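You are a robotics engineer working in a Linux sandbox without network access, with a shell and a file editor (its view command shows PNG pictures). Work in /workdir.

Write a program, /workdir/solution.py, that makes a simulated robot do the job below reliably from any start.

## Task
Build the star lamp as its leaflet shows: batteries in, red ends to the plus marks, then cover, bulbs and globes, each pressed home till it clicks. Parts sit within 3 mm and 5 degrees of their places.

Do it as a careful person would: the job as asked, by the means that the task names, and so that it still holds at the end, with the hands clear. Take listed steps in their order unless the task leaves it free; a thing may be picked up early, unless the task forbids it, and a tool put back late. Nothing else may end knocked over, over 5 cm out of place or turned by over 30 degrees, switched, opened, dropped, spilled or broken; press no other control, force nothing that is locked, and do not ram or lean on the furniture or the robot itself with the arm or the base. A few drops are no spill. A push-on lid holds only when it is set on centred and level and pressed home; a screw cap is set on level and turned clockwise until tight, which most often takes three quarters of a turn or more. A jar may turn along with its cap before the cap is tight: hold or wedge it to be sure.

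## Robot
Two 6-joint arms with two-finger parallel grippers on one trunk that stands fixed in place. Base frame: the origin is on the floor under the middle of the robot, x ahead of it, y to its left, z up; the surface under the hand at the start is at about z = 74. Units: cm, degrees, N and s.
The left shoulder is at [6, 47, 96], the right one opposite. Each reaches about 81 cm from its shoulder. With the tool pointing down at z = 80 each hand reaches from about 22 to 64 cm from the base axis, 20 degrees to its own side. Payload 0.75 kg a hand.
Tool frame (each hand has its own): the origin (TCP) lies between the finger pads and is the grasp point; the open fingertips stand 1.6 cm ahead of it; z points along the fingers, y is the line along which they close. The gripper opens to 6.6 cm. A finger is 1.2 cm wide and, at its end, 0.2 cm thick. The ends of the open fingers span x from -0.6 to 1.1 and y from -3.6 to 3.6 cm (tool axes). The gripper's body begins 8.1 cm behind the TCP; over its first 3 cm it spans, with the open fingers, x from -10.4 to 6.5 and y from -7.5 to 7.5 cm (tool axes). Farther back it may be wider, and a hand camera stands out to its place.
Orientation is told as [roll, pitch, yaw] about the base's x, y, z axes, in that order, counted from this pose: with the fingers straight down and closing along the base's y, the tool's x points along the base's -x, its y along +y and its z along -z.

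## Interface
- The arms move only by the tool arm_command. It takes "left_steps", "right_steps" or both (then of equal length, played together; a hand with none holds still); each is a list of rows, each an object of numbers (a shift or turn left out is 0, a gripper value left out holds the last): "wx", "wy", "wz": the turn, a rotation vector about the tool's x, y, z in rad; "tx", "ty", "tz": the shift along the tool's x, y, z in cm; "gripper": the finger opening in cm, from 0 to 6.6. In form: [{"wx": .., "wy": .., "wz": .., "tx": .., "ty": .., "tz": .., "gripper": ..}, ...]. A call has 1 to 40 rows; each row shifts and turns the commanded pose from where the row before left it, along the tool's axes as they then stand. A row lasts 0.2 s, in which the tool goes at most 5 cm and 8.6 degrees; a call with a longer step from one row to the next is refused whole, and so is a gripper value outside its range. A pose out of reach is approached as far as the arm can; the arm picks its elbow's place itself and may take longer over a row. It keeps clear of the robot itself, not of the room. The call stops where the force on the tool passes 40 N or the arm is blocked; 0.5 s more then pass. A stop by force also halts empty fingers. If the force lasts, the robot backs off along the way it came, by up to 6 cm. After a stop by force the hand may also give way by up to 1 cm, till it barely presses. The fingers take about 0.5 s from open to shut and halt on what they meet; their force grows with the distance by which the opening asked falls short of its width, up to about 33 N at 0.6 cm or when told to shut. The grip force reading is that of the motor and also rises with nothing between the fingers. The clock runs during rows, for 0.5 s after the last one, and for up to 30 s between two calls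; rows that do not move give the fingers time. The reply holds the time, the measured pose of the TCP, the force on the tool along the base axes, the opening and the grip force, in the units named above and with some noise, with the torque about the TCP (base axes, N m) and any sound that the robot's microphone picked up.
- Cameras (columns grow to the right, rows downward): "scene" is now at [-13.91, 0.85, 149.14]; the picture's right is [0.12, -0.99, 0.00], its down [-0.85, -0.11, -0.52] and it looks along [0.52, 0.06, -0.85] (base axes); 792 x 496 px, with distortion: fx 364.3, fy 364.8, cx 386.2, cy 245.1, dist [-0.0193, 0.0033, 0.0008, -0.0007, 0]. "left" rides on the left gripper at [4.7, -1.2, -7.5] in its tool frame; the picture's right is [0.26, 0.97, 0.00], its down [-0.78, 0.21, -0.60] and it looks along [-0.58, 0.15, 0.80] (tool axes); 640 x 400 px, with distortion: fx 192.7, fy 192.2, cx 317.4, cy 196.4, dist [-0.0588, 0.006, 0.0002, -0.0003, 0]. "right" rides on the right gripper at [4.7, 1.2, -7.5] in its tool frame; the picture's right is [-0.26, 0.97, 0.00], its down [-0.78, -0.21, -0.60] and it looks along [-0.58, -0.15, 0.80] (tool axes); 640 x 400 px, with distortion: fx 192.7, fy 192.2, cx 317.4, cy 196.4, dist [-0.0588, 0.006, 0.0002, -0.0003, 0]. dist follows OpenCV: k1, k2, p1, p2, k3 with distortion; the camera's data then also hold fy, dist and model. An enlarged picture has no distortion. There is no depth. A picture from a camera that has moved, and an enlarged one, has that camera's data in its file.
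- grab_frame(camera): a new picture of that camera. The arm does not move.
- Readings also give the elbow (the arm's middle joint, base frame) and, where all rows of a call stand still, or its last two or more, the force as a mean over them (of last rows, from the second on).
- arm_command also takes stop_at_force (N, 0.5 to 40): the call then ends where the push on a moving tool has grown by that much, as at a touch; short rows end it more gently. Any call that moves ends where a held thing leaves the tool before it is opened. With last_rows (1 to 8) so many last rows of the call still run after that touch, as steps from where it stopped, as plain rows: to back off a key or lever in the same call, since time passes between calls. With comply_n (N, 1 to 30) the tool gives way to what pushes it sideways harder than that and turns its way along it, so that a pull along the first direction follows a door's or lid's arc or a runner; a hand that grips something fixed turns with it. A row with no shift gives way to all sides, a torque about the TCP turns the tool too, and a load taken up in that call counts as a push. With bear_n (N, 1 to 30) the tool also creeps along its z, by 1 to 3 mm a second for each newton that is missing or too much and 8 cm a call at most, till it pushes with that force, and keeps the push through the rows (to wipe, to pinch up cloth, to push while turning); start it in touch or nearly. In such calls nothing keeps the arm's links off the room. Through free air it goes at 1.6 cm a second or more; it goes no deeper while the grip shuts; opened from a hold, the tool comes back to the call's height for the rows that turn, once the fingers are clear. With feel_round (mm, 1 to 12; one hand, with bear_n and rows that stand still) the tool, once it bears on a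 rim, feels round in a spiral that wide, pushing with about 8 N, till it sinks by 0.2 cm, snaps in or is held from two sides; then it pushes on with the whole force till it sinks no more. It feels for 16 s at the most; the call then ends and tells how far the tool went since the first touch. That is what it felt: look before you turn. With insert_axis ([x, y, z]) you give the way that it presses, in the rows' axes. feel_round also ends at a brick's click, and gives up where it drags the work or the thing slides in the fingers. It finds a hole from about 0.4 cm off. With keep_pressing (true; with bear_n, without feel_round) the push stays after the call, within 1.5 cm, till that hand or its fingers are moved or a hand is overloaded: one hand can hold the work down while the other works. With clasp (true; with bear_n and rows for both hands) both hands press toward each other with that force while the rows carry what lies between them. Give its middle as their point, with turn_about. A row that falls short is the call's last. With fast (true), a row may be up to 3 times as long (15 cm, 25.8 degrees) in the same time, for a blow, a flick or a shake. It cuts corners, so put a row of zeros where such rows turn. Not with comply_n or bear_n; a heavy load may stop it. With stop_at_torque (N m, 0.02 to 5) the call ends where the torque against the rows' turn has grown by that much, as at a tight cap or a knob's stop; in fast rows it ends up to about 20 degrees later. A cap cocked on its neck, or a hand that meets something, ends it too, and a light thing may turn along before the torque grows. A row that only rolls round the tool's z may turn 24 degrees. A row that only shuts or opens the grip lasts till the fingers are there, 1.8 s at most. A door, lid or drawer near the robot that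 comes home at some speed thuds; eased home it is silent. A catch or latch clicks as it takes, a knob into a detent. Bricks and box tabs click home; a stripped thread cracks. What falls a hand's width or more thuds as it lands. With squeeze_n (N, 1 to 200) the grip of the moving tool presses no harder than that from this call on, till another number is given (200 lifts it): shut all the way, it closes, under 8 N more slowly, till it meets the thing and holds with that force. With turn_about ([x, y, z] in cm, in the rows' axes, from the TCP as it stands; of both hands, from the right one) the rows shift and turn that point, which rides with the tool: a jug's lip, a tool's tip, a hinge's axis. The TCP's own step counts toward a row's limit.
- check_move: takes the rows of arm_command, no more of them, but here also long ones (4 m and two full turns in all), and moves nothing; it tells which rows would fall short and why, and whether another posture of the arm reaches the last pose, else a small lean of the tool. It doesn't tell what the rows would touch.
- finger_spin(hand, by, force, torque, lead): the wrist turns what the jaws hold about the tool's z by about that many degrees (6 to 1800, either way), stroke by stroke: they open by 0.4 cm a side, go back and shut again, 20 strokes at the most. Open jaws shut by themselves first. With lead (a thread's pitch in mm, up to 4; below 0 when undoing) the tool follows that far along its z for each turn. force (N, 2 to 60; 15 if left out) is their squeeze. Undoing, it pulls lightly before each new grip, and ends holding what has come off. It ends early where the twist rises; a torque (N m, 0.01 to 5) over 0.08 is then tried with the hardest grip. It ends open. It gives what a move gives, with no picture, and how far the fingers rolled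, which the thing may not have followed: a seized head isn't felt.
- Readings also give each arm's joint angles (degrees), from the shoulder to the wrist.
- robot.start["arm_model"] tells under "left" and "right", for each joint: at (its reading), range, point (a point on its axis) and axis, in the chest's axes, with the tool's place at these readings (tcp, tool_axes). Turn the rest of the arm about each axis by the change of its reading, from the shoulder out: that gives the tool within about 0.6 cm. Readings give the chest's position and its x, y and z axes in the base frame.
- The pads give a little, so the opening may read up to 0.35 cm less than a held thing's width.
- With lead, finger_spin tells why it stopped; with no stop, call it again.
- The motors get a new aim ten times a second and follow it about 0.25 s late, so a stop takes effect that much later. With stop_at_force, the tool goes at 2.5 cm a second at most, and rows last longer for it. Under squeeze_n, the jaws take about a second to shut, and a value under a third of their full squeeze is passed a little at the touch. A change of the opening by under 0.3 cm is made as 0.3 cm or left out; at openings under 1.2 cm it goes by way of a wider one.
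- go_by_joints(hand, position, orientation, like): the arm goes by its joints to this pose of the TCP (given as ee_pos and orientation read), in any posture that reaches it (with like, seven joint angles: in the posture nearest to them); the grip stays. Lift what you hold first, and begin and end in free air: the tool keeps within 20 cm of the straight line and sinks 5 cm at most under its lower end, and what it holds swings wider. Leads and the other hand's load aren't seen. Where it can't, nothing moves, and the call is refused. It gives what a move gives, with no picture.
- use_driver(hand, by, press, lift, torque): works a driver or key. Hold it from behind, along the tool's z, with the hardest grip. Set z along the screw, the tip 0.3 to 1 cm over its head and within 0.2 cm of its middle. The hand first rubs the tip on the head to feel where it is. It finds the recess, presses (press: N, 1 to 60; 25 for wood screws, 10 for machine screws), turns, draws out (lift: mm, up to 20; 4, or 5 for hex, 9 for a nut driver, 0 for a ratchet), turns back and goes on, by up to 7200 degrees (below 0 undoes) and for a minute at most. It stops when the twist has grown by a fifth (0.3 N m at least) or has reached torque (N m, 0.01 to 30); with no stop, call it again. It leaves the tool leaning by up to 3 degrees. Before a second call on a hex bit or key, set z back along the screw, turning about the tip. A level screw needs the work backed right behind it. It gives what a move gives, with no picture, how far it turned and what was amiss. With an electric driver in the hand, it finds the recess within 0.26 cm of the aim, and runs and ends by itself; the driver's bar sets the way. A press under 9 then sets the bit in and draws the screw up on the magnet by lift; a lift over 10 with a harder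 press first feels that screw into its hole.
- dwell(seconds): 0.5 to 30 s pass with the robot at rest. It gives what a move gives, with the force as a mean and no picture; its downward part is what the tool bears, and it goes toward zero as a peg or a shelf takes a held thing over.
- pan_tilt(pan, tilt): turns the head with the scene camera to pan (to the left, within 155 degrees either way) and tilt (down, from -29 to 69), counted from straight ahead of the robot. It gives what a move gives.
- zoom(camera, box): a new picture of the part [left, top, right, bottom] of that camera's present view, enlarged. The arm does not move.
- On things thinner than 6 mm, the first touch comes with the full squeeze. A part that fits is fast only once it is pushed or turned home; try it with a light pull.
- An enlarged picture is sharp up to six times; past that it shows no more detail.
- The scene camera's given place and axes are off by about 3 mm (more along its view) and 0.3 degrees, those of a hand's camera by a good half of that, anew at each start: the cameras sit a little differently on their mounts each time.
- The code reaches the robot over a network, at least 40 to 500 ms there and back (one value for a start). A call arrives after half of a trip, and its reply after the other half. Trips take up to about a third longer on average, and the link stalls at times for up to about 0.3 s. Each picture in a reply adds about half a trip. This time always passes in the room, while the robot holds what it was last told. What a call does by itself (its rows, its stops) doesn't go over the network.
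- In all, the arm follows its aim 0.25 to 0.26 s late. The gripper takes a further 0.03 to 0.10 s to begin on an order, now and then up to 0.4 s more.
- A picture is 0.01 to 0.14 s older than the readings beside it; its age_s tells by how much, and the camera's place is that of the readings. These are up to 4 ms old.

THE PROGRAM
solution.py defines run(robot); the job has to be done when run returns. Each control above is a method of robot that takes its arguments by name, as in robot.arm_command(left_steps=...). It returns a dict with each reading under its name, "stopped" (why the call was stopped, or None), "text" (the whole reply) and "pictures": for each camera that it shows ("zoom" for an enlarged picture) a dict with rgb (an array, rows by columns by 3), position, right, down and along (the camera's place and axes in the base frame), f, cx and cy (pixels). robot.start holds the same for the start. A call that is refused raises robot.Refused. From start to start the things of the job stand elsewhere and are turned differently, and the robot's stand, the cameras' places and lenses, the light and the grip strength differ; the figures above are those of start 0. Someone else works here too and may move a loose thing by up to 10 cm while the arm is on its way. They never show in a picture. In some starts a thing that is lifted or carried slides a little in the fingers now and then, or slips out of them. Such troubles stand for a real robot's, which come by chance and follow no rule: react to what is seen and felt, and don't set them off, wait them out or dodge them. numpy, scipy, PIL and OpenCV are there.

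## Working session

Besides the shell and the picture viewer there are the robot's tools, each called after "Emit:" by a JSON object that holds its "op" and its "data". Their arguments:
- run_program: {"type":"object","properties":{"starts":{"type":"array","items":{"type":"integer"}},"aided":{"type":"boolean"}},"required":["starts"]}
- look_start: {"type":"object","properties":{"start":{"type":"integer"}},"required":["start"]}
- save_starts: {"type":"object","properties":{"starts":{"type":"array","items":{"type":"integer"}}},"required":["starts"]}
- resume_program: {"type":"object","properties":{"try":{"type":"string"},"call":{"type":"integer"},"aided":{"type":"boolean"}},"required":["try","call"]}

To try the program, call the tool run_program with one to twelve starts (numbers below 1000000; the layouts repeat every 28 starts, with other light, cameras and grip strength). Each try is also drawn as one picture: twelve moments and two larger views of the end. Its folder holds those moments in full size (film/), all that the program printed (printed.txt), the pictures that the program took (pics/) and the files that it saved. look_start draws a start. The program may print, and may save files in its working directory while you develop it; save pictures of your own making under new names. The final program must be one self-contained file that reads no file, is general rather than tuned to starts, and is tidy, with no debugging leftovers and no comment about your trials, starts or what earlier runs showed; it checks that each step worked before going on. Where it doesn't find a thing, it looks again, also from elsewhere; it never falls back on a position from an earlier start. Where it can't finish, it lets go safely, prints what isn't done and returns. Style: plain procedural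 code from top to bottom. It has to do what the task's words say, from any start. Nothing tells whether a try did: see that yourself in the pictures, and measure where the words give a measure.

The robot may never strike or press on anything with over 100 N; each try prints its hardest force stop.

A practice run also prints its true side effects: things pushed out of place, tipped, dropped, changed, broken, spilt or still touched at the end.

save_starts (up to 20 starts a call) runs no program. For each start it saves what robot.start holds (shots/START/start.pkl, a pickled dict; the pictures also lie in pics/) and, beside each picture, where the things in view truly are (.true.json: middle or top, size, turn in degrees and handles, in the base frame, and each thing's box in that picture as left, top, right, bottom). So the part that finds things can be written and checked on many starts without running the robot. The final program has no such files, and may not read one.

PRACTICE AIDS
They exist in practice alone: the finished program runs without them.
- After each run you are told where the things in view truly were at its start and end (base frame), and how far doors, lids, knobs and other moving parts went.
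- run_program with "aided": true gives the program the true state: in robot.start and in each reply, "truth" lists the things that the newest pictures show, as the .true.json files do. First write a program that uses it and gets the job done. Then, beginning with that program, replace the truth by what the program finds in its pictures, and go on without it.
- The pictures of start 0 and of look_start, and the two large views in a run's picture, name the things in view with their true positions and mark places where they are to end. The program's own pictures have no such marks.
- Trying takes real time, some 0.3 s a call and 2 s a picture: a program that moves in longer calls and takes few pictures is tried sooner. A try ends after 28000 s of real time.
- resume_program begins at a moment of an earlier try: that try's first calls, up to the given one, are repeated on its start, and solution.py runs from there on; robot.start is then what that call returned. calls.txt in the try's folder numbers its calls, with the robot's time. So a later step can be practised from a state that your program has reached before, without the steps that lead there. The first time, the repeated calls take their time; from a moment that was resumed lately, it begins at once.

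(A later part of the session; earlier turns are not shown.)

Emit:
{"op": "run_program", "data": {"starts": [200,203,206,209,212,215,218,221,226,229,232,235]}}

```text
start 200: the program ran to its end; ended at 928 s after 518 calls; force stops 0; side effects: none; picture: runs/037_start200/film.png
truly, at the start (base frame, cm): marquee star middle [56.1, 0.0, 76.7], turned -90.0 degrees; green battery middle [29.9, -20.6, 74.7], turned 0.0 degrees; green battery middle [26.3, -0.1, 74.7], turned 46.0 degrees; battery cover middle [48.7, -30.8, 75.9], turned -99.0 degrees; amber bulb middle [43.7, 30.7, 75.5], turned 55.0 degrees; amber bulb middle [47.9, 36.6, 75.5], turned -11.0 degrees; amber bulb middle [43.7, 24.9, 75.5], turned -158.0 degrees; amber bulb middle [42.3, 27.7, 75.5], turned 7.0 degrees; amber bulb middle [50.7, 29.2, 75.5], turned -35.0 degrees; white globe middle [56.7, 33.5, 76.7], turned 58.0 degrees; white globe middle [55.8, 21.9, 76.7], turned -145.0 degrees; white globe middle [67.3, -31.4, 76.7], turned 31.0 degrees; white globe middle [60.3, -32.7, 76.7], turned -35.0 degrees; white globe middle [56.8, -24.1, 76.7], turned -124.0 degrees; star lamp board middle [56.2, 0.0, 74.9], turned -90.0 degrees
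truly, at the end (base frame, cm): marquee star middle [51.3, -0.1, 76.7], turned -91.0 degrees; green battery middle [51.3, -0.1, 76.4], turned -91.0 degrees; green battery middle [48.8, 0.0, 76.5], turned -90.0 degrees; battery cover middle [50.1, 0.0, 78.3], turned 89.0 degrees; amber bulb middle [52.7, 7.5, 79.1], turned 154.0 degrees; amber bulb middle [43.7, 4.8, 79.1], turned 124.0 degrees; amber bulb middle [43.5, -4.6, 79.1], turned 150.0 degrees; amber bulb middle [58.1, -0.2, 79.1], turned 160.0 degrees; white globe middle [52.7, 7.5, 79.5], turned -166.0 degrees; white globe middle [43.7, 4.8, 79.5], turned 175.0 degrees; white globe middle [52.3, -7.7, 79.5], turned 74.0 degrees; white globe middle [43.5, -4.6, 79.5], turned 24.0 degrees; white globe middle [58.1, -0.2, 79.5], turned -142.0 degrees
The lamp is built: every part has clicked home.

start 203: the program ran to its end; ended at 1067 s after 565 calls; force stops 0; side effects: none; picture: runs/037_start203/film.png
truly, at the start (base frame, cm): marquee star middle [56.1, -5.0, 76.7], turned -90.0 degrees; green battery middle [31.8, -16.2, 74.7], turned -126.0 degrees; green battery middle [43.7, -32.3, 75.6], turned 125.0 degrees; battery cover middle [44.9, -41.8, 75.9], turned 153.0 degrees; amber bulb middle [30.7, 20.7, 74.7], turned 124.0 degrees; amber bulb middle [50.0, 33.4, 75.5], turned 44.0 degrees; amber bulb middle [32.9, 19.5, 74.6], turned -167.0 degrees; amber bulb middle [42.3, 14.8, 75.6], turned -17.0 degrees; amber bulb middle [30.0, 14.7, 74.6], turned 43.0 degrees; white globe middle [66.7, 16.9, 76.7], turned -67.0 degrees; white globe middle [56.4, 19.7, 76.7], turned 88.0 degrees; white globe middle [63.7, -40.2, 76.7], turned 31.0 degrees; white globe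 middle [56.3, -38.9, 76.7], turned -3.0 degrees; white globe middle [72.0, -29.3, 76.7], turned -10.0 degrees; star lamp board middle [56.2, -5.0, 74.9], turned -90.0 degrees
truly, at the end (base frame, cm): marquee star middle [55.5, -5.6, 76.7], turned -92.0 degrees; green battery middle [53.0, -5.5, 76.5], turned -92.0 degrees; green battery middle [55.5, -5.6, 76.4], turned -91.0 degrees; battery cover middle [54.3, -5.5, 78.3], turned -92.0 degrees; amber bulb middle [62.3, -5.8, 79.1], turned 143.0 degrees; amber bulb middle [56.5, -13.2, 79.1], turned 23.0 degrees; amber bulb middle [47.7, -10.0, 79.1], turned 121.0 degrees; amber bulb middle [48.0, -0.6, 79.1], turned 164.0 degrees; white globe middle [57.0, 2.0, 79.5], turned -128.0 degrees; white globe middle [48.0, -0.6, 79.5], turned 169.0 degrees; white globe middle [56.5, -13.2, 79.5], turned -159.0 degrees; white globe middle [47.7, -10.0, 79.5], turned -94.0 degrees; white globe middle [62.3, -5.8, 79.5], turned 8.0 degrees
Setback: the globe is not where it was.
The lamp is built: every part has clicked home.

start 206: the program ran to its end; ended at 1170 s after 659 calls; force stops 0; side effects: none; picture: runs/037_start206/film.png
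truly, at the start (base frame, cm): marquee star middle [56.1, 0.0, 76.7], turned -90.0 degrees; green battery middle [45.9, -25.5, 75.6], turned -84.0 degrees; green battery middle [50.7, -28.4, 75.6], turned -20.0 degrees; battery cover middle [37.9, -19.6, 75.7], turned 108.0 degrees; amber bulb middle [40.4, 16.9, 75.6], turned -16.0 degrees; amber bulb middle [48.2, 32.7, 75.6], turned -43.0 degrees; amber bulb middle [43.5, 19.9, 75.5], turned 44.0 degrees; amber bulb middle [45.2, 38.2, 75.5], turned -13.0 degrees; amber bulb middle [42.8, 33.5, 75.5], turned -19.0 degrees; white globe middle [58.2, 33.7, 76.7], turned 59.0 degrees; white globe middle [52.6, 36.1, 76.7], turned 59.0 degrees; white globe middle [70.9, -31.7, 76.7], turned -116.0 degrees; white globe middle [52.3, -37.6, 76.7], turned 42.0 degrees; white globe middle [59.4, -25.8, 76.7], turned -72.0 degrees
truly, at the end (base frame, cm): marquee star middle [52.8, 2.5, 76.7], turned -91.0 degrees; green battery middle [52.9, 2.5, 76.4], turned -90.0 degrees; battery cover middle [51.6, 2.6, 78.3], turned -91.0 degrees; amber bulb middle [59.6, 2.5, 79.1], turned 156.0 degrees; amber bulb middle [54.0, -5.1, 79.1], turned 140.0 degrees; amber bulb middle [54.2, 10.1, 79.1], turned 90.0 degrees; amber bulb middle [45.2, 7.3, 79.1], turned -170.0 degrees; white globe middle [45.2, 7.3, 79.5], turned -111.0 degrees; white globe middle [54.2, 10.1, 79.5], turned 149.0 degrees; white globe middle [59.6, 2.5, 79.5], turned -5.0 degrees; white globe middle [45.1, -2.1, 79.5], turned -47.0 degrees; white globe middle [54.0, -5.1, 79.5], turned -74.0 degrees
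The lamp is built: every part has clicked home.

start 209: the program ran to its end; ended at 1070 s after 630 calls; force stops 0; side effects: none; picture: runs/037_start209/film.png
truly, at the start (base frame, cm): marquee star middle [56.1, 0.0, 76.7], turned -90.0 degrees; green battery middle [38.2, -16.5, 75.4], turned -180.0 degrees; green battery middle [46.3, -35.7, 75.6], turned -38.0 degrees; battery cover middle [50.9, -24.2, 75.9], turned -176.0 degrees; amber bulb middle [37.6, -8.0, 74.6], turned 83.0 degrees; amber bulb middle [46.4, 33.4, 75.5], turned -68.0 degrees; amber bulb middle [41.4, 36.1, 75.5], turned 70.0 degrees; amber bulb middle [43.0, 26.2, 75.5], turned 11.0 degrees; amber bulb middle [45.7, 20.7, 75.5], turned -118.0 degrees; white globe middle [51.3, 31.1, 76.7], turned -118.0 degrees; white globe middle [61.4, 35.6, 76.7], turned 12.0 degrees; white globe middle [68.4, -23.3, 76.7], turned 27.0 degrees; white globe middle [61.0, -22.9, 76.7], turned 115.0 degrees; white globe middle [70.6, 9.8, 76.7], turned -82.0 degrees; star lamp board middle [56.2, 0.0, 74.9], turned -90.0 degrees
truly, at the end (base frame, cm): marquee star middle [51.2, -1.3, 76.7], turned -91.0 degrees; green battery middle [48.7, -1.2, 76.4], turned -91.0 degrees; green battery middle [51.2, -1.3, 76.4], turned -90.0 degrees; battery cover middle [50.0, -1.2, 78.3], turned 88.0 degrees; amber bulb middle [43.4, -5.8, 79.1], turned 164.0 degrees; amber bulb middle [52.6, 6.3, 79.1], turned 88.0 degrees; amber bulb middle [52.2, -8.9, 79.1], turned -57.0 degrees; amber bulb middle [58.0, -1.4, 79.1], turned -162.0 degrees; white globe middle [52.6, 6.3, 79.5], turned 168.0 degrees; white globe middle [43.6, 3.6, 79.5], turned 5.0 degrees; white globe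 middle [52.2, -8.9, 79.5], turned 59.0 degrees; white globe middle [43.4, -5.8, 79.5], turned 172.0 degrees; white globe middle [58.0, -1.4, 79.5], turned 127.0 degrees
The lamp is built: every part has clicked home.

start 212: the program ran to its end; ended at 1048 s after 597 calls; force stops 0; side effects: none; picture: runs/037_start212/film.png
truly, at the start (base frame, cm): marquee star middle [56.1, -10.0, 76.7], turned -90.0 degrees; green battery middle [35.4, -21.8, 74.7], turned -41.0 degrees; green battery middle [50.2, -32.3, 75.6], turned -142.0 degrees; battery cover middle [44.5, -42.6, 75.9], turned 59.0 degrees; amber bulb middle [41.2, 11.9, 75.6], turned 163.0 degrees; amber bulb middle [38.1, 10.9, 74.6], turned -166.0 degrees; amber bulb middle [48.2, 6.1, 75.6], turned 72.0 degrees; amber bulb middle [50.6, 25.5, 75.5], turned -36.0 degrees; amber bulb middle [45.1, 21.0, 75.5], turned -90.0 degrees; white globe middle [65.2, 20.8, 76.7], turned 156.0 degrees; white globe middle [65.4, 5.9, 76.7], turned -105.0 degrees; white globe middle [66.1, -42.8, 76.7], turned 161.0 degrees; white globe middle [58.6, -42.2, 76.7], turned 33.0 degrees; white globe middle [68.8, -26.8, 76.7], turned -60.0 degrees; star lamp board middle [56.2, -10.0, 74.9], turned -90.0 degrees
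truly, at the end (base frame, cm): marquee star middle [55.7, -10.1, 76.7], turned -90.0 degrees; green battery middle [55.8, -10.1, 76.4], turned -89.0 degrees; green battery middle [53.2, -10.1, 76.4], turned -90.0 degrees; battery cover middle [54.5, -10.1, 78.3], turned -90.0 degrees; amber bulb middle [48.1, -14.8, 79.1], turned 105.0 degrees; amber bulb middle [62.5, -10.0, 79.1], turned -153.0 degrees; amber bulb middle [57.0, -2.5, 79.1], turned -176.0 degrees; amber bulb middle [57.0, -17.7, 79.1], turned -60.0 degrees; white globe middle [57.0, -2.5, 79.5], turned 166.0 degrees; white globe middle [62.5, -10.0, 79.5], turned 103.0 degrees; white globe middle [48.0, -5.4, 79.5], turned 123.0 degrees; white globe middle [57.0, -17.7, 79.5], turned -27.0 degrees; white globe middle [48.1, -14.8, 79.5], turned 71.0 degrees
The lamp is built: every part has clicked home.

start 215: the program ran to its end; ended at 1079 s after 590 calls; force stops 0; side effects: none; picture: runs/037_start215/film.png
truly, at the start (base frame, cm): marquee star middle [56.1, 10.0, 76.7], turned -90.0 degrees; green battery middle [29.2, -9.9, 74.7], turned 142.0 degrees; green battery middle [49.7, -18.7, 75.6], turned -73.0 degrees; battery cover middle [46.7, -27.4, 75.9], turned -5.0 degrees; amber bulb middle [33.5, 3.9, 74.6], turned 170.0 degrees; amber bulb middle [49.8, 37.1, 75.5], turned -72.0 degrees; amber bulb middle [39.8, 28.2, 75.5], turned 36.0 degrees; amber bulb middle [41.6, 47.8, 75.5], turned -54.0 degrees; amber bulb middle [47.3, 46.9, 75.5], turned -40.0 degrees; white globe middle [64.4, 44.8, 76.7], turned 89.0 degrees; white globe middle [63.1, 39.2, 76.7], turned -1.0 degrees; white globe middle [60.9, -26.2, 76.7], turned 12.0 degrees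; white globe middle [55.0, -26.2, 76.7], turned -83.0 degrees; white globe middle [65.3, -18.3, 76.7], turned -71.0 degrees; star lamp board middle [56.2, 10.0, 74.9], turned -90.0 degrees
truly, at the end (base frame, cm): marquee star middle [55.4, 9.9, 76.7], turned -92.0 degrees; green battery middle [52.9, 10.0, 76.5], turned -90.0 degrees; green battery middle [55.4, 9.9, 76.4], turned -92.0 degrees; battery cover middle [54.2, 10.0, 78.3], turned 88.0 degrees; amber bulb middle [47.5, 5.5, 79.1], turned 174.0 degrees; amber bulb middle [62.2, 9.7, 79.1], turned 93.0 degrees; amber bulb middle [56.4, 2.3, 79.1], turned -162.0 degrees; amber bulb middle [47.8, 14.9, 79.1], turned 18.0 degrees; amber bulb middle [56.9, 17.5, 79.1], turned 132.0 degrees; white globe middle [56.9, 17.5, 79.5], turned 47.0 degrees; white globe middle [47.8, 14.9, 79.5], turned -153.0 degrees; white globe middle [62.2, 9.7, 79.5], turned 85.0 degrees; white globe middle [56.4, 2.3, 79.5], turned -97.0 degrees; white globe middle [47.5, 5.5, 79.5], turned -52.0 degrees
The lamp is built: every part has clicked home.

start 218: the program ran to its end; ended at 1362 s after 686 calls; force stops 0; side effects: none; picture: runs/037_start218/film.png
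truly, at the start (base frame, cm): marquee star middle [56.1, 5.0, 76.7], turned -90.0 degrees; green battery middle [44.2, -14.0, 75.6], turned -90.0 degrees; green battery middle [28.0, -10.5, 74.7], turned -91.0 degrees; battery cover middle [45.0, -25.5, 75.9], turned -87.0 degrees; amber bulb middle [41.0, 26.4, 75.5], turned -38.0 degrees; amber bulb middle [47.9, 28.7, 75.5], turned -59.0 degrees; amber bulb middle [44.5, 38.4, 75.5], turned -107.0 degrees; amber bulb middle [45.3, 24.9, 75.5], turned 20.0 degrees; amber bulb middle [30.3, 26.5, 74.6], turned 23.0 degrees; white globe middle [65.1, 27.6, 76.7], turned -66.0 degrees; white globe middle [61.6, 34.2, 76.7], turned -49.0 degrees; white globe middle [69.8, -24.9, 76.7], turned -85.0 degrees; white globe middle [55.3, -21.2, 76.7], turned -15.0 degrees; white globe middle [55.0, -26.8, 76.7], turned -28.0 degrees; star lamp board middle [56.2, 5.0, 74.9], turned -90.0 degrees
truly, at the end (base frame, cm): marquee star middle [55.1, 4.8, 76.7], turned -91.0 degrees; green battery middle [55.1, 4.8, 76.4], turned -91.0 degrees; battery cover middle [53.9, 4.9, 78.3], turned -91.0 degrees; amber bulb middle [47.5, 9.6, 79.1], turned 7.0 degrees; amber bulb middle [56.5, 12.4, 79.1], turned 139.0 degrees; amber bulb middle [61.9, 4.8, 79.1], turned 92.0 degrees; amber bulb middle [56.3, -2.8, 79.1], turned -149.0 degrees; amber bulb middle [47.4, 0.2, 79.1], turned -176.0 degrees; white globe middle [56.5, 12.4, 79.5], turned 2.0 degrees; white globe middle [47.5, 9.6, 79.5], turned 64.0 degrees; white globe middle [61.9, 4.8, 79.5], turned 51.0 degrees; white globe middle [56.3, -2.8, 79.5], turned 63.0 degrees; white globe middle [47.4, 0.2, 79.5], turned -87.0 degrees
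Setback: the battery is not where it was.
Setback: the star is not where it was.
Setback: the star is not where it was.
The lamp is built: every part has clicked home.

start 221: the program ran to its end; ended at 1162 s after 555 calls; force stops 0; side effects: none; picture: runs/037_start221/film.png
truly, at the start (base frame, cm): marquee star middle [56.1, -5.0, 76.7], turned -90.0 degrees; green battery middle [32.9, -13.7, 74.7], turned -166.0 degrees; green battery middle [49.7, -24.0, 75.6], turned 90.0 degrees; battery cover middle [48.0, -32.7, 75.9], turned -138.0 degrees; amber bulb middle [40.7, 28.5, 75.5], turned -18.0 degrees; amber bulb middle [49.2, 31.4, 75.5], turned -24.0 degrees; amber bulb middle [34.7, 13.8, 74.6], turned -43.0 degrees; amber bulb middle [39.4, 12.2, 75.5], turned -66.0 degrees; amber bulb middle [46.0, 14.4, 75.5], turned 26.0 degrees; white globe middle [51.5, 26.6, 76.7], turned 100.0 degrees; white globe middle [69.0, 21.0, 76.7], turned -105.0 degrees; white globe middle [68.2, -27.9, 76.7], turned -58.0 degrees; white globe middle [64.6, -40.5, 76.7], turned -176.0 degrees; white globe middle [57.7, -30.5, 76.7], turned 11.0 degrees; star lamp board middle [56.2, -5.0, 74.9], turned -90.0 degrees
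truly, at the end (base frame, cm): marquee star middle [55.2, -5.6, 76.7], turned -90.0 degrees; green battery middle [52.7, -5.6, 76.6], turned -90.0 degrees; battery cover middle [54.0, -5.6, 78.3], turned 90.0 degrees; amber bulb middle [56.4, 2.0, 79.1], turned 89.0 degrees; amber bulb middle [62.0, -5.5, 79.1], turned -125.0 degrees; amber bulb middle [56.5, -13.2, 79.1], turned -129.0 degrees; amber bulb middle [47.5, -0.9, 79.1], turned 70.0 degrees; amber bulb middle [47.6, -10.3, 79.1], turned 159.0 degrees; white globe middle [56.4, 2.0, 79.5], turned 0.0 degrees; white globe middle [62.0, -5.5, 79.5], turned 85.0 degrees; white globe middle [56.5, -13.2, 79.5], turned -24.0 degrees; white globe middle [47.5, -0.9, 79.5], turned 136.0 degrees; white globe middle [47.6, -10.3, 79.5], turned -105.0 degrees
Setback: the battery is not where it was.
The lamp is built: every part has clicked home.

start 226: the program ran to its end; ended at 1189 s after 724 calls; force stops 0; side effects: none; picture: runs/037_start226/film.png
truly, at the start (base frame, cm): marquee star middle [56.1, -5.0, 76.7], turned -90.0 degrees; green battery middle [48.3, -43.4, 75.6], turned -107.0 degrees; green battery middle [34.7, -26.6, 74.7], turned 49.0 degrees; battery cover middle [48.1, -34.9, 75.9], turned -77.0 degrees; amber bulb middle [30.6, -16.9, 74.7], turned 17.0 degrees; amber bulb middle [49.7, 28.2, 75.5], turned -80.0 degrees; amber bulb middle [41.5, 14.4, 75.6], turned 43.0 degrees; amber bulb middle [46.0, 26.4, 75.5], turned -1.0 degrees; amber bulb middle [42.2, 26.4, 75.6], turned 67.0 degrees; white globe middle [64.5, 22.2, 76.7], turned -138.0 degrees; white globe middle [58.6, 26.2, 76.7], turned 123.0 degrees; white globe middle [64.9, -37.8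, 76.7], turned 49.0 degrees; white globe middle [56.6, -41.3, 76.7], turned -71.0 degrees; white globe middle [67.7, -25.4, 76.7], turned -90.0 degrees; star lamp board middle [56.2, -5.0, 74.9], turned -90.0 degrees
truly, at the end (base frame, cm): marquee star middle [55.7, -5.6, 76.7], turned -90.0 degrees; green battery middle [55.8, -5.6, 76.4], turned -90.0 degrees; green battery middle [53.3, -5.6, 76.4], turned -89.0 degrees; battery cover middle [54.5, -5.6, 78.3], turned 90.0 degrees; amber bulb middle [48.0, -10.3, 79.1], turned -24.0 degrees; amber bulb middle [48.1, -0.9, 79.1], turned 118.0 degrees; amber bulb middle [62.5, -5.7, 79.1], turned -74.0 degrees; white globe middle [57.0, 2.0, 79.5], turned 141.0 degrees; white globe middle [48.1, -0.9, 79.5], turned 20.0 degrees; white globe middle [57.0, -13.3, 79.5], turned 37.0 degrees; white globe middle [48.0, -10.3, 79.5], turned 158.0 degrees; white globe middle [62.5, -5.7, 79.5], turned -97.0 degrees
Setback: the bulb does not go in.
Setback: the bulb cannot be set in as it is held.
The lamp is built: every part has clicked home.

start 229: the program ran to its end; ended at 1243 s after 672 calls; force stops 0; side effects: none; picture: runs/037_start229/film.png
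truly, at the start (base frame, cm): marquee star middle [61.1, -5.0, 76.7], turned -90.0 degrees; green battery middle [39.8, -29.7, 74.7], turned -75.0 degrees; green battery middle [36.4, -20.4, 74.7], turned -48.0 degrees; battery cover middle [50.4, -40.6, 75.9], turned -123.0 degrees; amber bulb middle [46.3, 20.3, 75.5], turned -7.0 degrees; amber bulb middle [53.4, 14.4, 75.5], turned 82.0 degrees; amber bulb middle [41.7, 13.4, 74.6], turned 171.0 degrees; amber bulb middle [48.7, 24.6, 75.5], turned -75.0 degrees; amber bulb middle [39.9, 32.6, 74.7], turned 162.0 degrees; white globe middle [57.8, 18.4, 76.7], turned -63.0 degrees; white globe middle [72.9, 18.0, 76.7], turned 3.0 degrees; white globe middle [65.0, -21.1, 76.7], turned 28.0 degrees; white globe middle [67.7, -33.7, 76.7], turned -23.0 degrees; white globe middle [62.9, -39.2, 76.7], turned -127.0 degrees; star lamp board middle [61.2, -5.0, 74.9], turned -90.0 degrees
truly, at the end (base frame, cm): marquee star middle [56.6, -6.3, 76.7], turned -88.0 degrees; green battery middle [54.1, -6.3, 76.5], turned -87.0 degrees; green battery middle [56.6, -6.2, 76.4], turned -87.0 degrees; battery cover middle [55.4, -6.3, 78.3], turned 92.0 degrees; amber bulb middle [58.1, -13.8, 79.1], turned -123.0 degrees; amber bulb middle [63.4, -6.0, 79.1], turned 180.0 degrees; amber bulb middle [57.6, 1.4, 79.1], turned 98.0 degrees; white globe middle [57.6, 1.4, 79.5], turned -33.0 degrees; white globe middle [63.4, -6.0, 79.5], turned -59.0 degrees; white globe middle [58.1, -13.8, 79.5], turned 49.0 degrees; white globe middle [49.1, -11.2, 79.5], turned -12.0 degrees; white globe middle [48.7, -1.8, 79.5], turned 149.0 degrees
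Setback: the bulb does not go in.
The lamp is built: every part has clicked home.

start 232: the program ran to its end; ended at 1194 s after 586 calls; force stops 0; side effects: none; picture: runs/037_start232/film.png
truly, at the start (base frame, cm): marquee star middle [56.1, 0.0, 76.7], turned -90.0 degrees; green battery middle [25.3, -8.6, 74.7], turned 26.0 degrees; green battery middle [42.7, -36.8, 75.6], turned 177.0 degrees; battery cover middle [47.0, -26.3, 75.9], turned -171.0 degrees; amber bulb middle [48.5, -14.1, 75.5], turned -36.0 degrees; amber bulb middle [33.8, 17.1, 74.6], turned 31.0 degrees; amber bulb middle [41.7, 37.5, 75.5], turned -39.0 degrees; amber bulb middle [43.5, 33.3, 75.5], turned -40.0 degrees; amber bulb middle [29.2, 18.5, 74.6], turned -54.0 degrees; white globe middle [69.0, 28.8, 76.7], turned 128.0 degrees; white globe middle [62.0, 30.4, 76.7], turned -72.0 degrees; white globe middle [58.3, -25.3, 76.7], turned -66.0 degrees; white globe middle [65.3, -19.7, 76.7], turned 162.0 degrees; white globe middle [62.2, -31.9, 76.7], turned -178.0 degrees; star lamp board middle [56.2, 0.0, 74.9], turned -90.0 degrees
truly, at the end (base frame, cm): marquee star middle [51.5, 0.1, 76.7], turned -89.0 degrees; green battery middle [51.6, 0.1, 76.4], turned -90.0 degrees; green battery middle [49.0, 0.1, 76.4], turned -90.0 degrees; battery cover middle [50.3, 0.1, 78.3], turned -90.0 degrees; amber bulb middle [58.3, 0.2, 79.1], turned -84.0 degrees; amber bulb middle [52.7, 7.7, 79.1], turned 114.0 degrees; amber bulb middle [43.9, -4.7, 79.1], turned -156.0 degrees; amber bulb middle [43.8, 4.7, 79.1], turned 28.0 degrees; amber bulb middle [52.9, -7.5, 79.1], turned -64.0 degrees; white globe middle [58.3, 0.2, 79.5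], turned 51.0 degrees; white globe middle [52.7, 7.7, 79.5], turned -172.0 degrees; white globe middle [52.9, -7.5, 79.5], turned -125.0 degrees; white globe middle [43.8, 4.7, 79.5], turned 113.0 degrees; white globe middle [43.9, -4.7, 79.5], turned -146.0 degrees
The lamp is built: every part has clicked home.

start 235: the program ran to its end; ended at 949 s after 540 calls; force stops 0; side effects: none; picture: runs/037_start235/film.png
truly, at the start (base frame, cm): marquee star middle [56.1, 0.0, 76.7], turned -90.0 degrees; green battery middle [44.6, -38.2, 75.6], turned -58.0 degrees; green battery middle [41.6, -15.5, 75.6], turned -102.0 degrees; battery cover middle [46.7, -29.0, 75.9], turned -90.0 degrees; amber bulb middle [49.7, 22.0, 75.5], turned 45.0 degrees; amber bulb middle [27.3, 16.9, 74.6], turned -19.0 degrees; amber bulb middle [46.3, 35.0, 75.5], turned 23.0 degrees; amber bulb middle [35.2, 23.2, 74.6], turned -1.0 degrees; amber bulb middle [50.3, 37.5, 75.5], turned 45.0 degrees; white globe middle [65.9, 24.6, 76.7], turned -110.0 degrees; white globe middle [52.8, 17.2, 76.7], turned 155.0 degrees; white globe middle [53.9, -26.7, 76.7], turned -150.0 degrees; white globe middle [57.1, -36.0, 76.7], turned -116.0 degrees; white globe middle [73.1, -25.4, 76.7], turned -153.0 degrees; star lamp board middle [56.2, 0.0, 74.9], turned -90.0 degrees
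truly, at the end (base frame, cm): marquee star middle [51.3, -1.0, 76.7], turned -90.0 degrees; green battery middle [48.8, -1.0, 76.4], turned -90.0 degrees; green battery middle [51.3, -1.0, 76.4], turned -90.0 degrees; battery cover middle [50.1, -1.0, 78.3], turned 90.0 degrees; amber bulb middle [52.5, -8.6, 79.1], turned -122.0 degrees; amber bulb middle [52.6, 6.6, 79.1], turned 108.0 degrees; amber bulb middle [43.6, 3.8, 79.1], turned 153.0 degrees; white globe middle [52.6, 6.6, 79.5], turned 122.0 degrees; white globe middle [43.6, 3.8, 79.5], turned -164.0 degrees; white globe middle [52.5, -8.6, 79.5], turned 150.0 degrees; white globe middle [43.6, -5.6, 79.5], turned 155.0 degrees; white globe middle [58.1, -1.0, 79.5], turned -124.0 degrees
The lamp is built: every part has clicked home.
```

```bash
cd /workdir && md5sum solution.py && wc -l solution.py && ls runs | tail -14 && ls runs/037_start218 && cat runs/037_start218/printed.txt | head -60
```

```text
b8b0823dc34ea783f63cc292c24c3872  solution.py
1581 solution.py
036_start136
036_start137
037_start200
037_start203
037_start206
037_start209
037_start212
037_start215
037_start218
037_start221
037_start226
037_start229
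037_start232
037_start235
calls.txt
film
film.png
pics
printed.txt
solution.py
Setback: the battery is not where it was.
Setback: the star is not where it was.
Setback: the star is not where it was.
The lamp is built: every part has clicked home.
```

```bash
cd /workdir && for d in runs/037_start*; do echo "== $d"; cat $d/printed.txt; done | cut -c1-200
```

```text
== runs/037_start200
The lamp is built: every part has clicked home.
== runs/037_start203
Setback: the globe is not where it was.
The lamp is built: every part has clicked home.
== runs/037_start206
The lamp is built: every part has clicked home.
== runs/037_start209
The lamp is built: every part has clicked home.
== runs/037_start212
The lamp is built: every part has clicked home.
== runs/037_start215
The lamp is built: every part has clicked home.
== runs/037_start218
Setback: the battery is not where it was.
Setback: the star is not where it was.
Setback: the star is not where it was.
The lamp is built: every part has clicked home.
== runs/037_start221
Setback: the battery is not where it was.
The lamp is built: every part has clicked home.
== runs/037_start226
Setback: the bulb does not go in.
Setback: the bulb cannot be set in as it is held.
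The lamp is built: every part has clicked home.
== runs/037_start229
Setback: the bulb does not go in.
The lamp is built: every part has clicked home.
== runs/037_start232
The lamp is built: every part has clicked home.
== runs/037_start235
The lamp is built: every part has clicked home.
```

View /workdir/runs/037_start218/film.png

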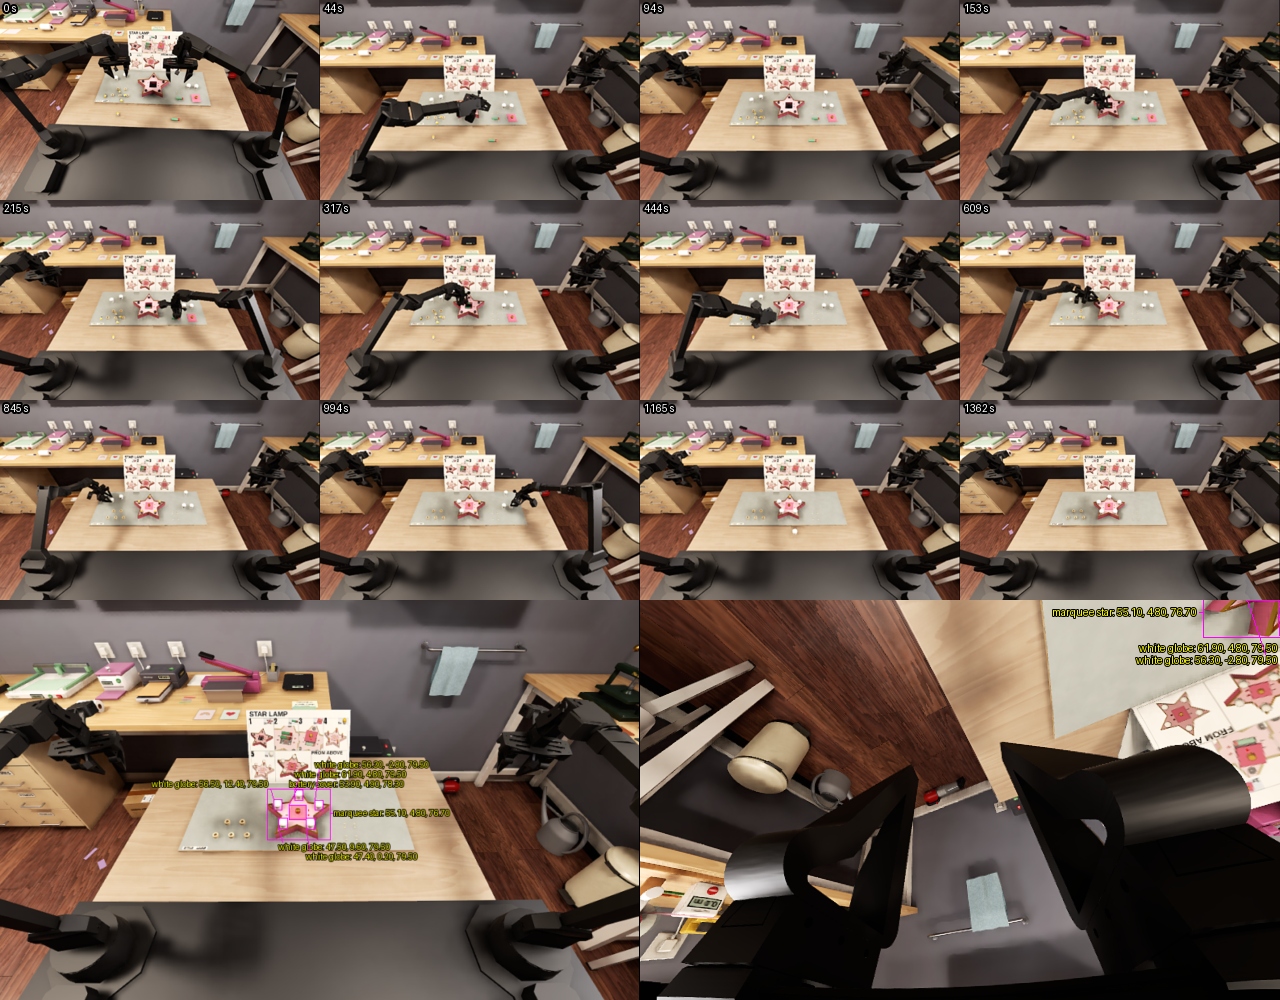

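View /workdir/runs/037_start226/film.png

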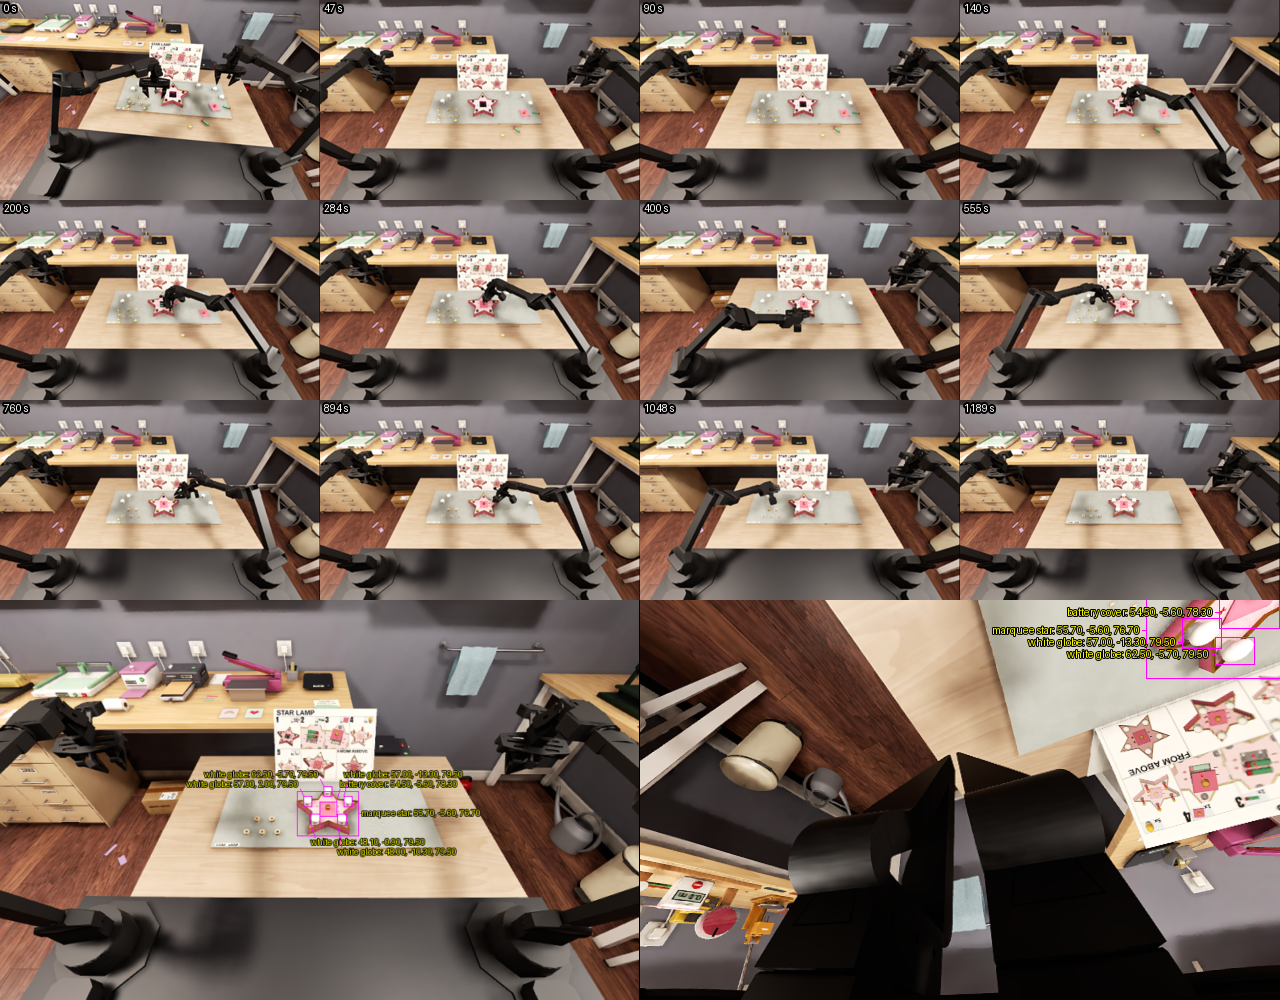

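```bash
cd /workdir && cmp solution.py runs/037_start218/solution.py && echo same && grep -nE "open\(|pickle|truth|imread|imwrite|np\.load|np\.save" solution.py; head -40 solution.py
```

```text
same
"""Builds the star lamp: batteries, cover, bulbs and globes, each pressed home.

Lengths are in cm, forces in N, angles in radians; poses are 4x4 matrices in the base frame.
"""
import re
from types import SimpleNamespace as Record

import cv2
import numpy as np
from numpy.linalg import inv, norm
from scipy.optimize import linprog
from scipy.spatial.transform import Rotation

DEG = np.pi / 180
UP = np.array([0.0, 0.0, 1.0])
world = Record()


class Setback(Exception):
    """A step did not work out and has to be tried afresh."""


# ---------------------------------------------------------------- geometry

def unit(v):
    return v / np.maximum(norm(v, axis=-1, keepdims=True), 1e-9)


def frame(position=(0, 0, 0), axes=np.eye(3)):
    pose = np.eye(4)
    pose[:3, :3], pose[:3, 3] = axes, position
    return pose


def turn(axis, angle):
    """Poses turned about a coordinate axis, one for each angle."""
    pose = np.tile(np.eye(4), np.shape(angle) + (1, 1))
    i, j = (axis + 1) % 3, (axis + 2) % 3
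    pose[..., i, i] = pose[..., j, j] = np.cos(angle)
    pose[..., j, i], pose[..., i, j] = np.sin(angle), -np.sin(angle)
```

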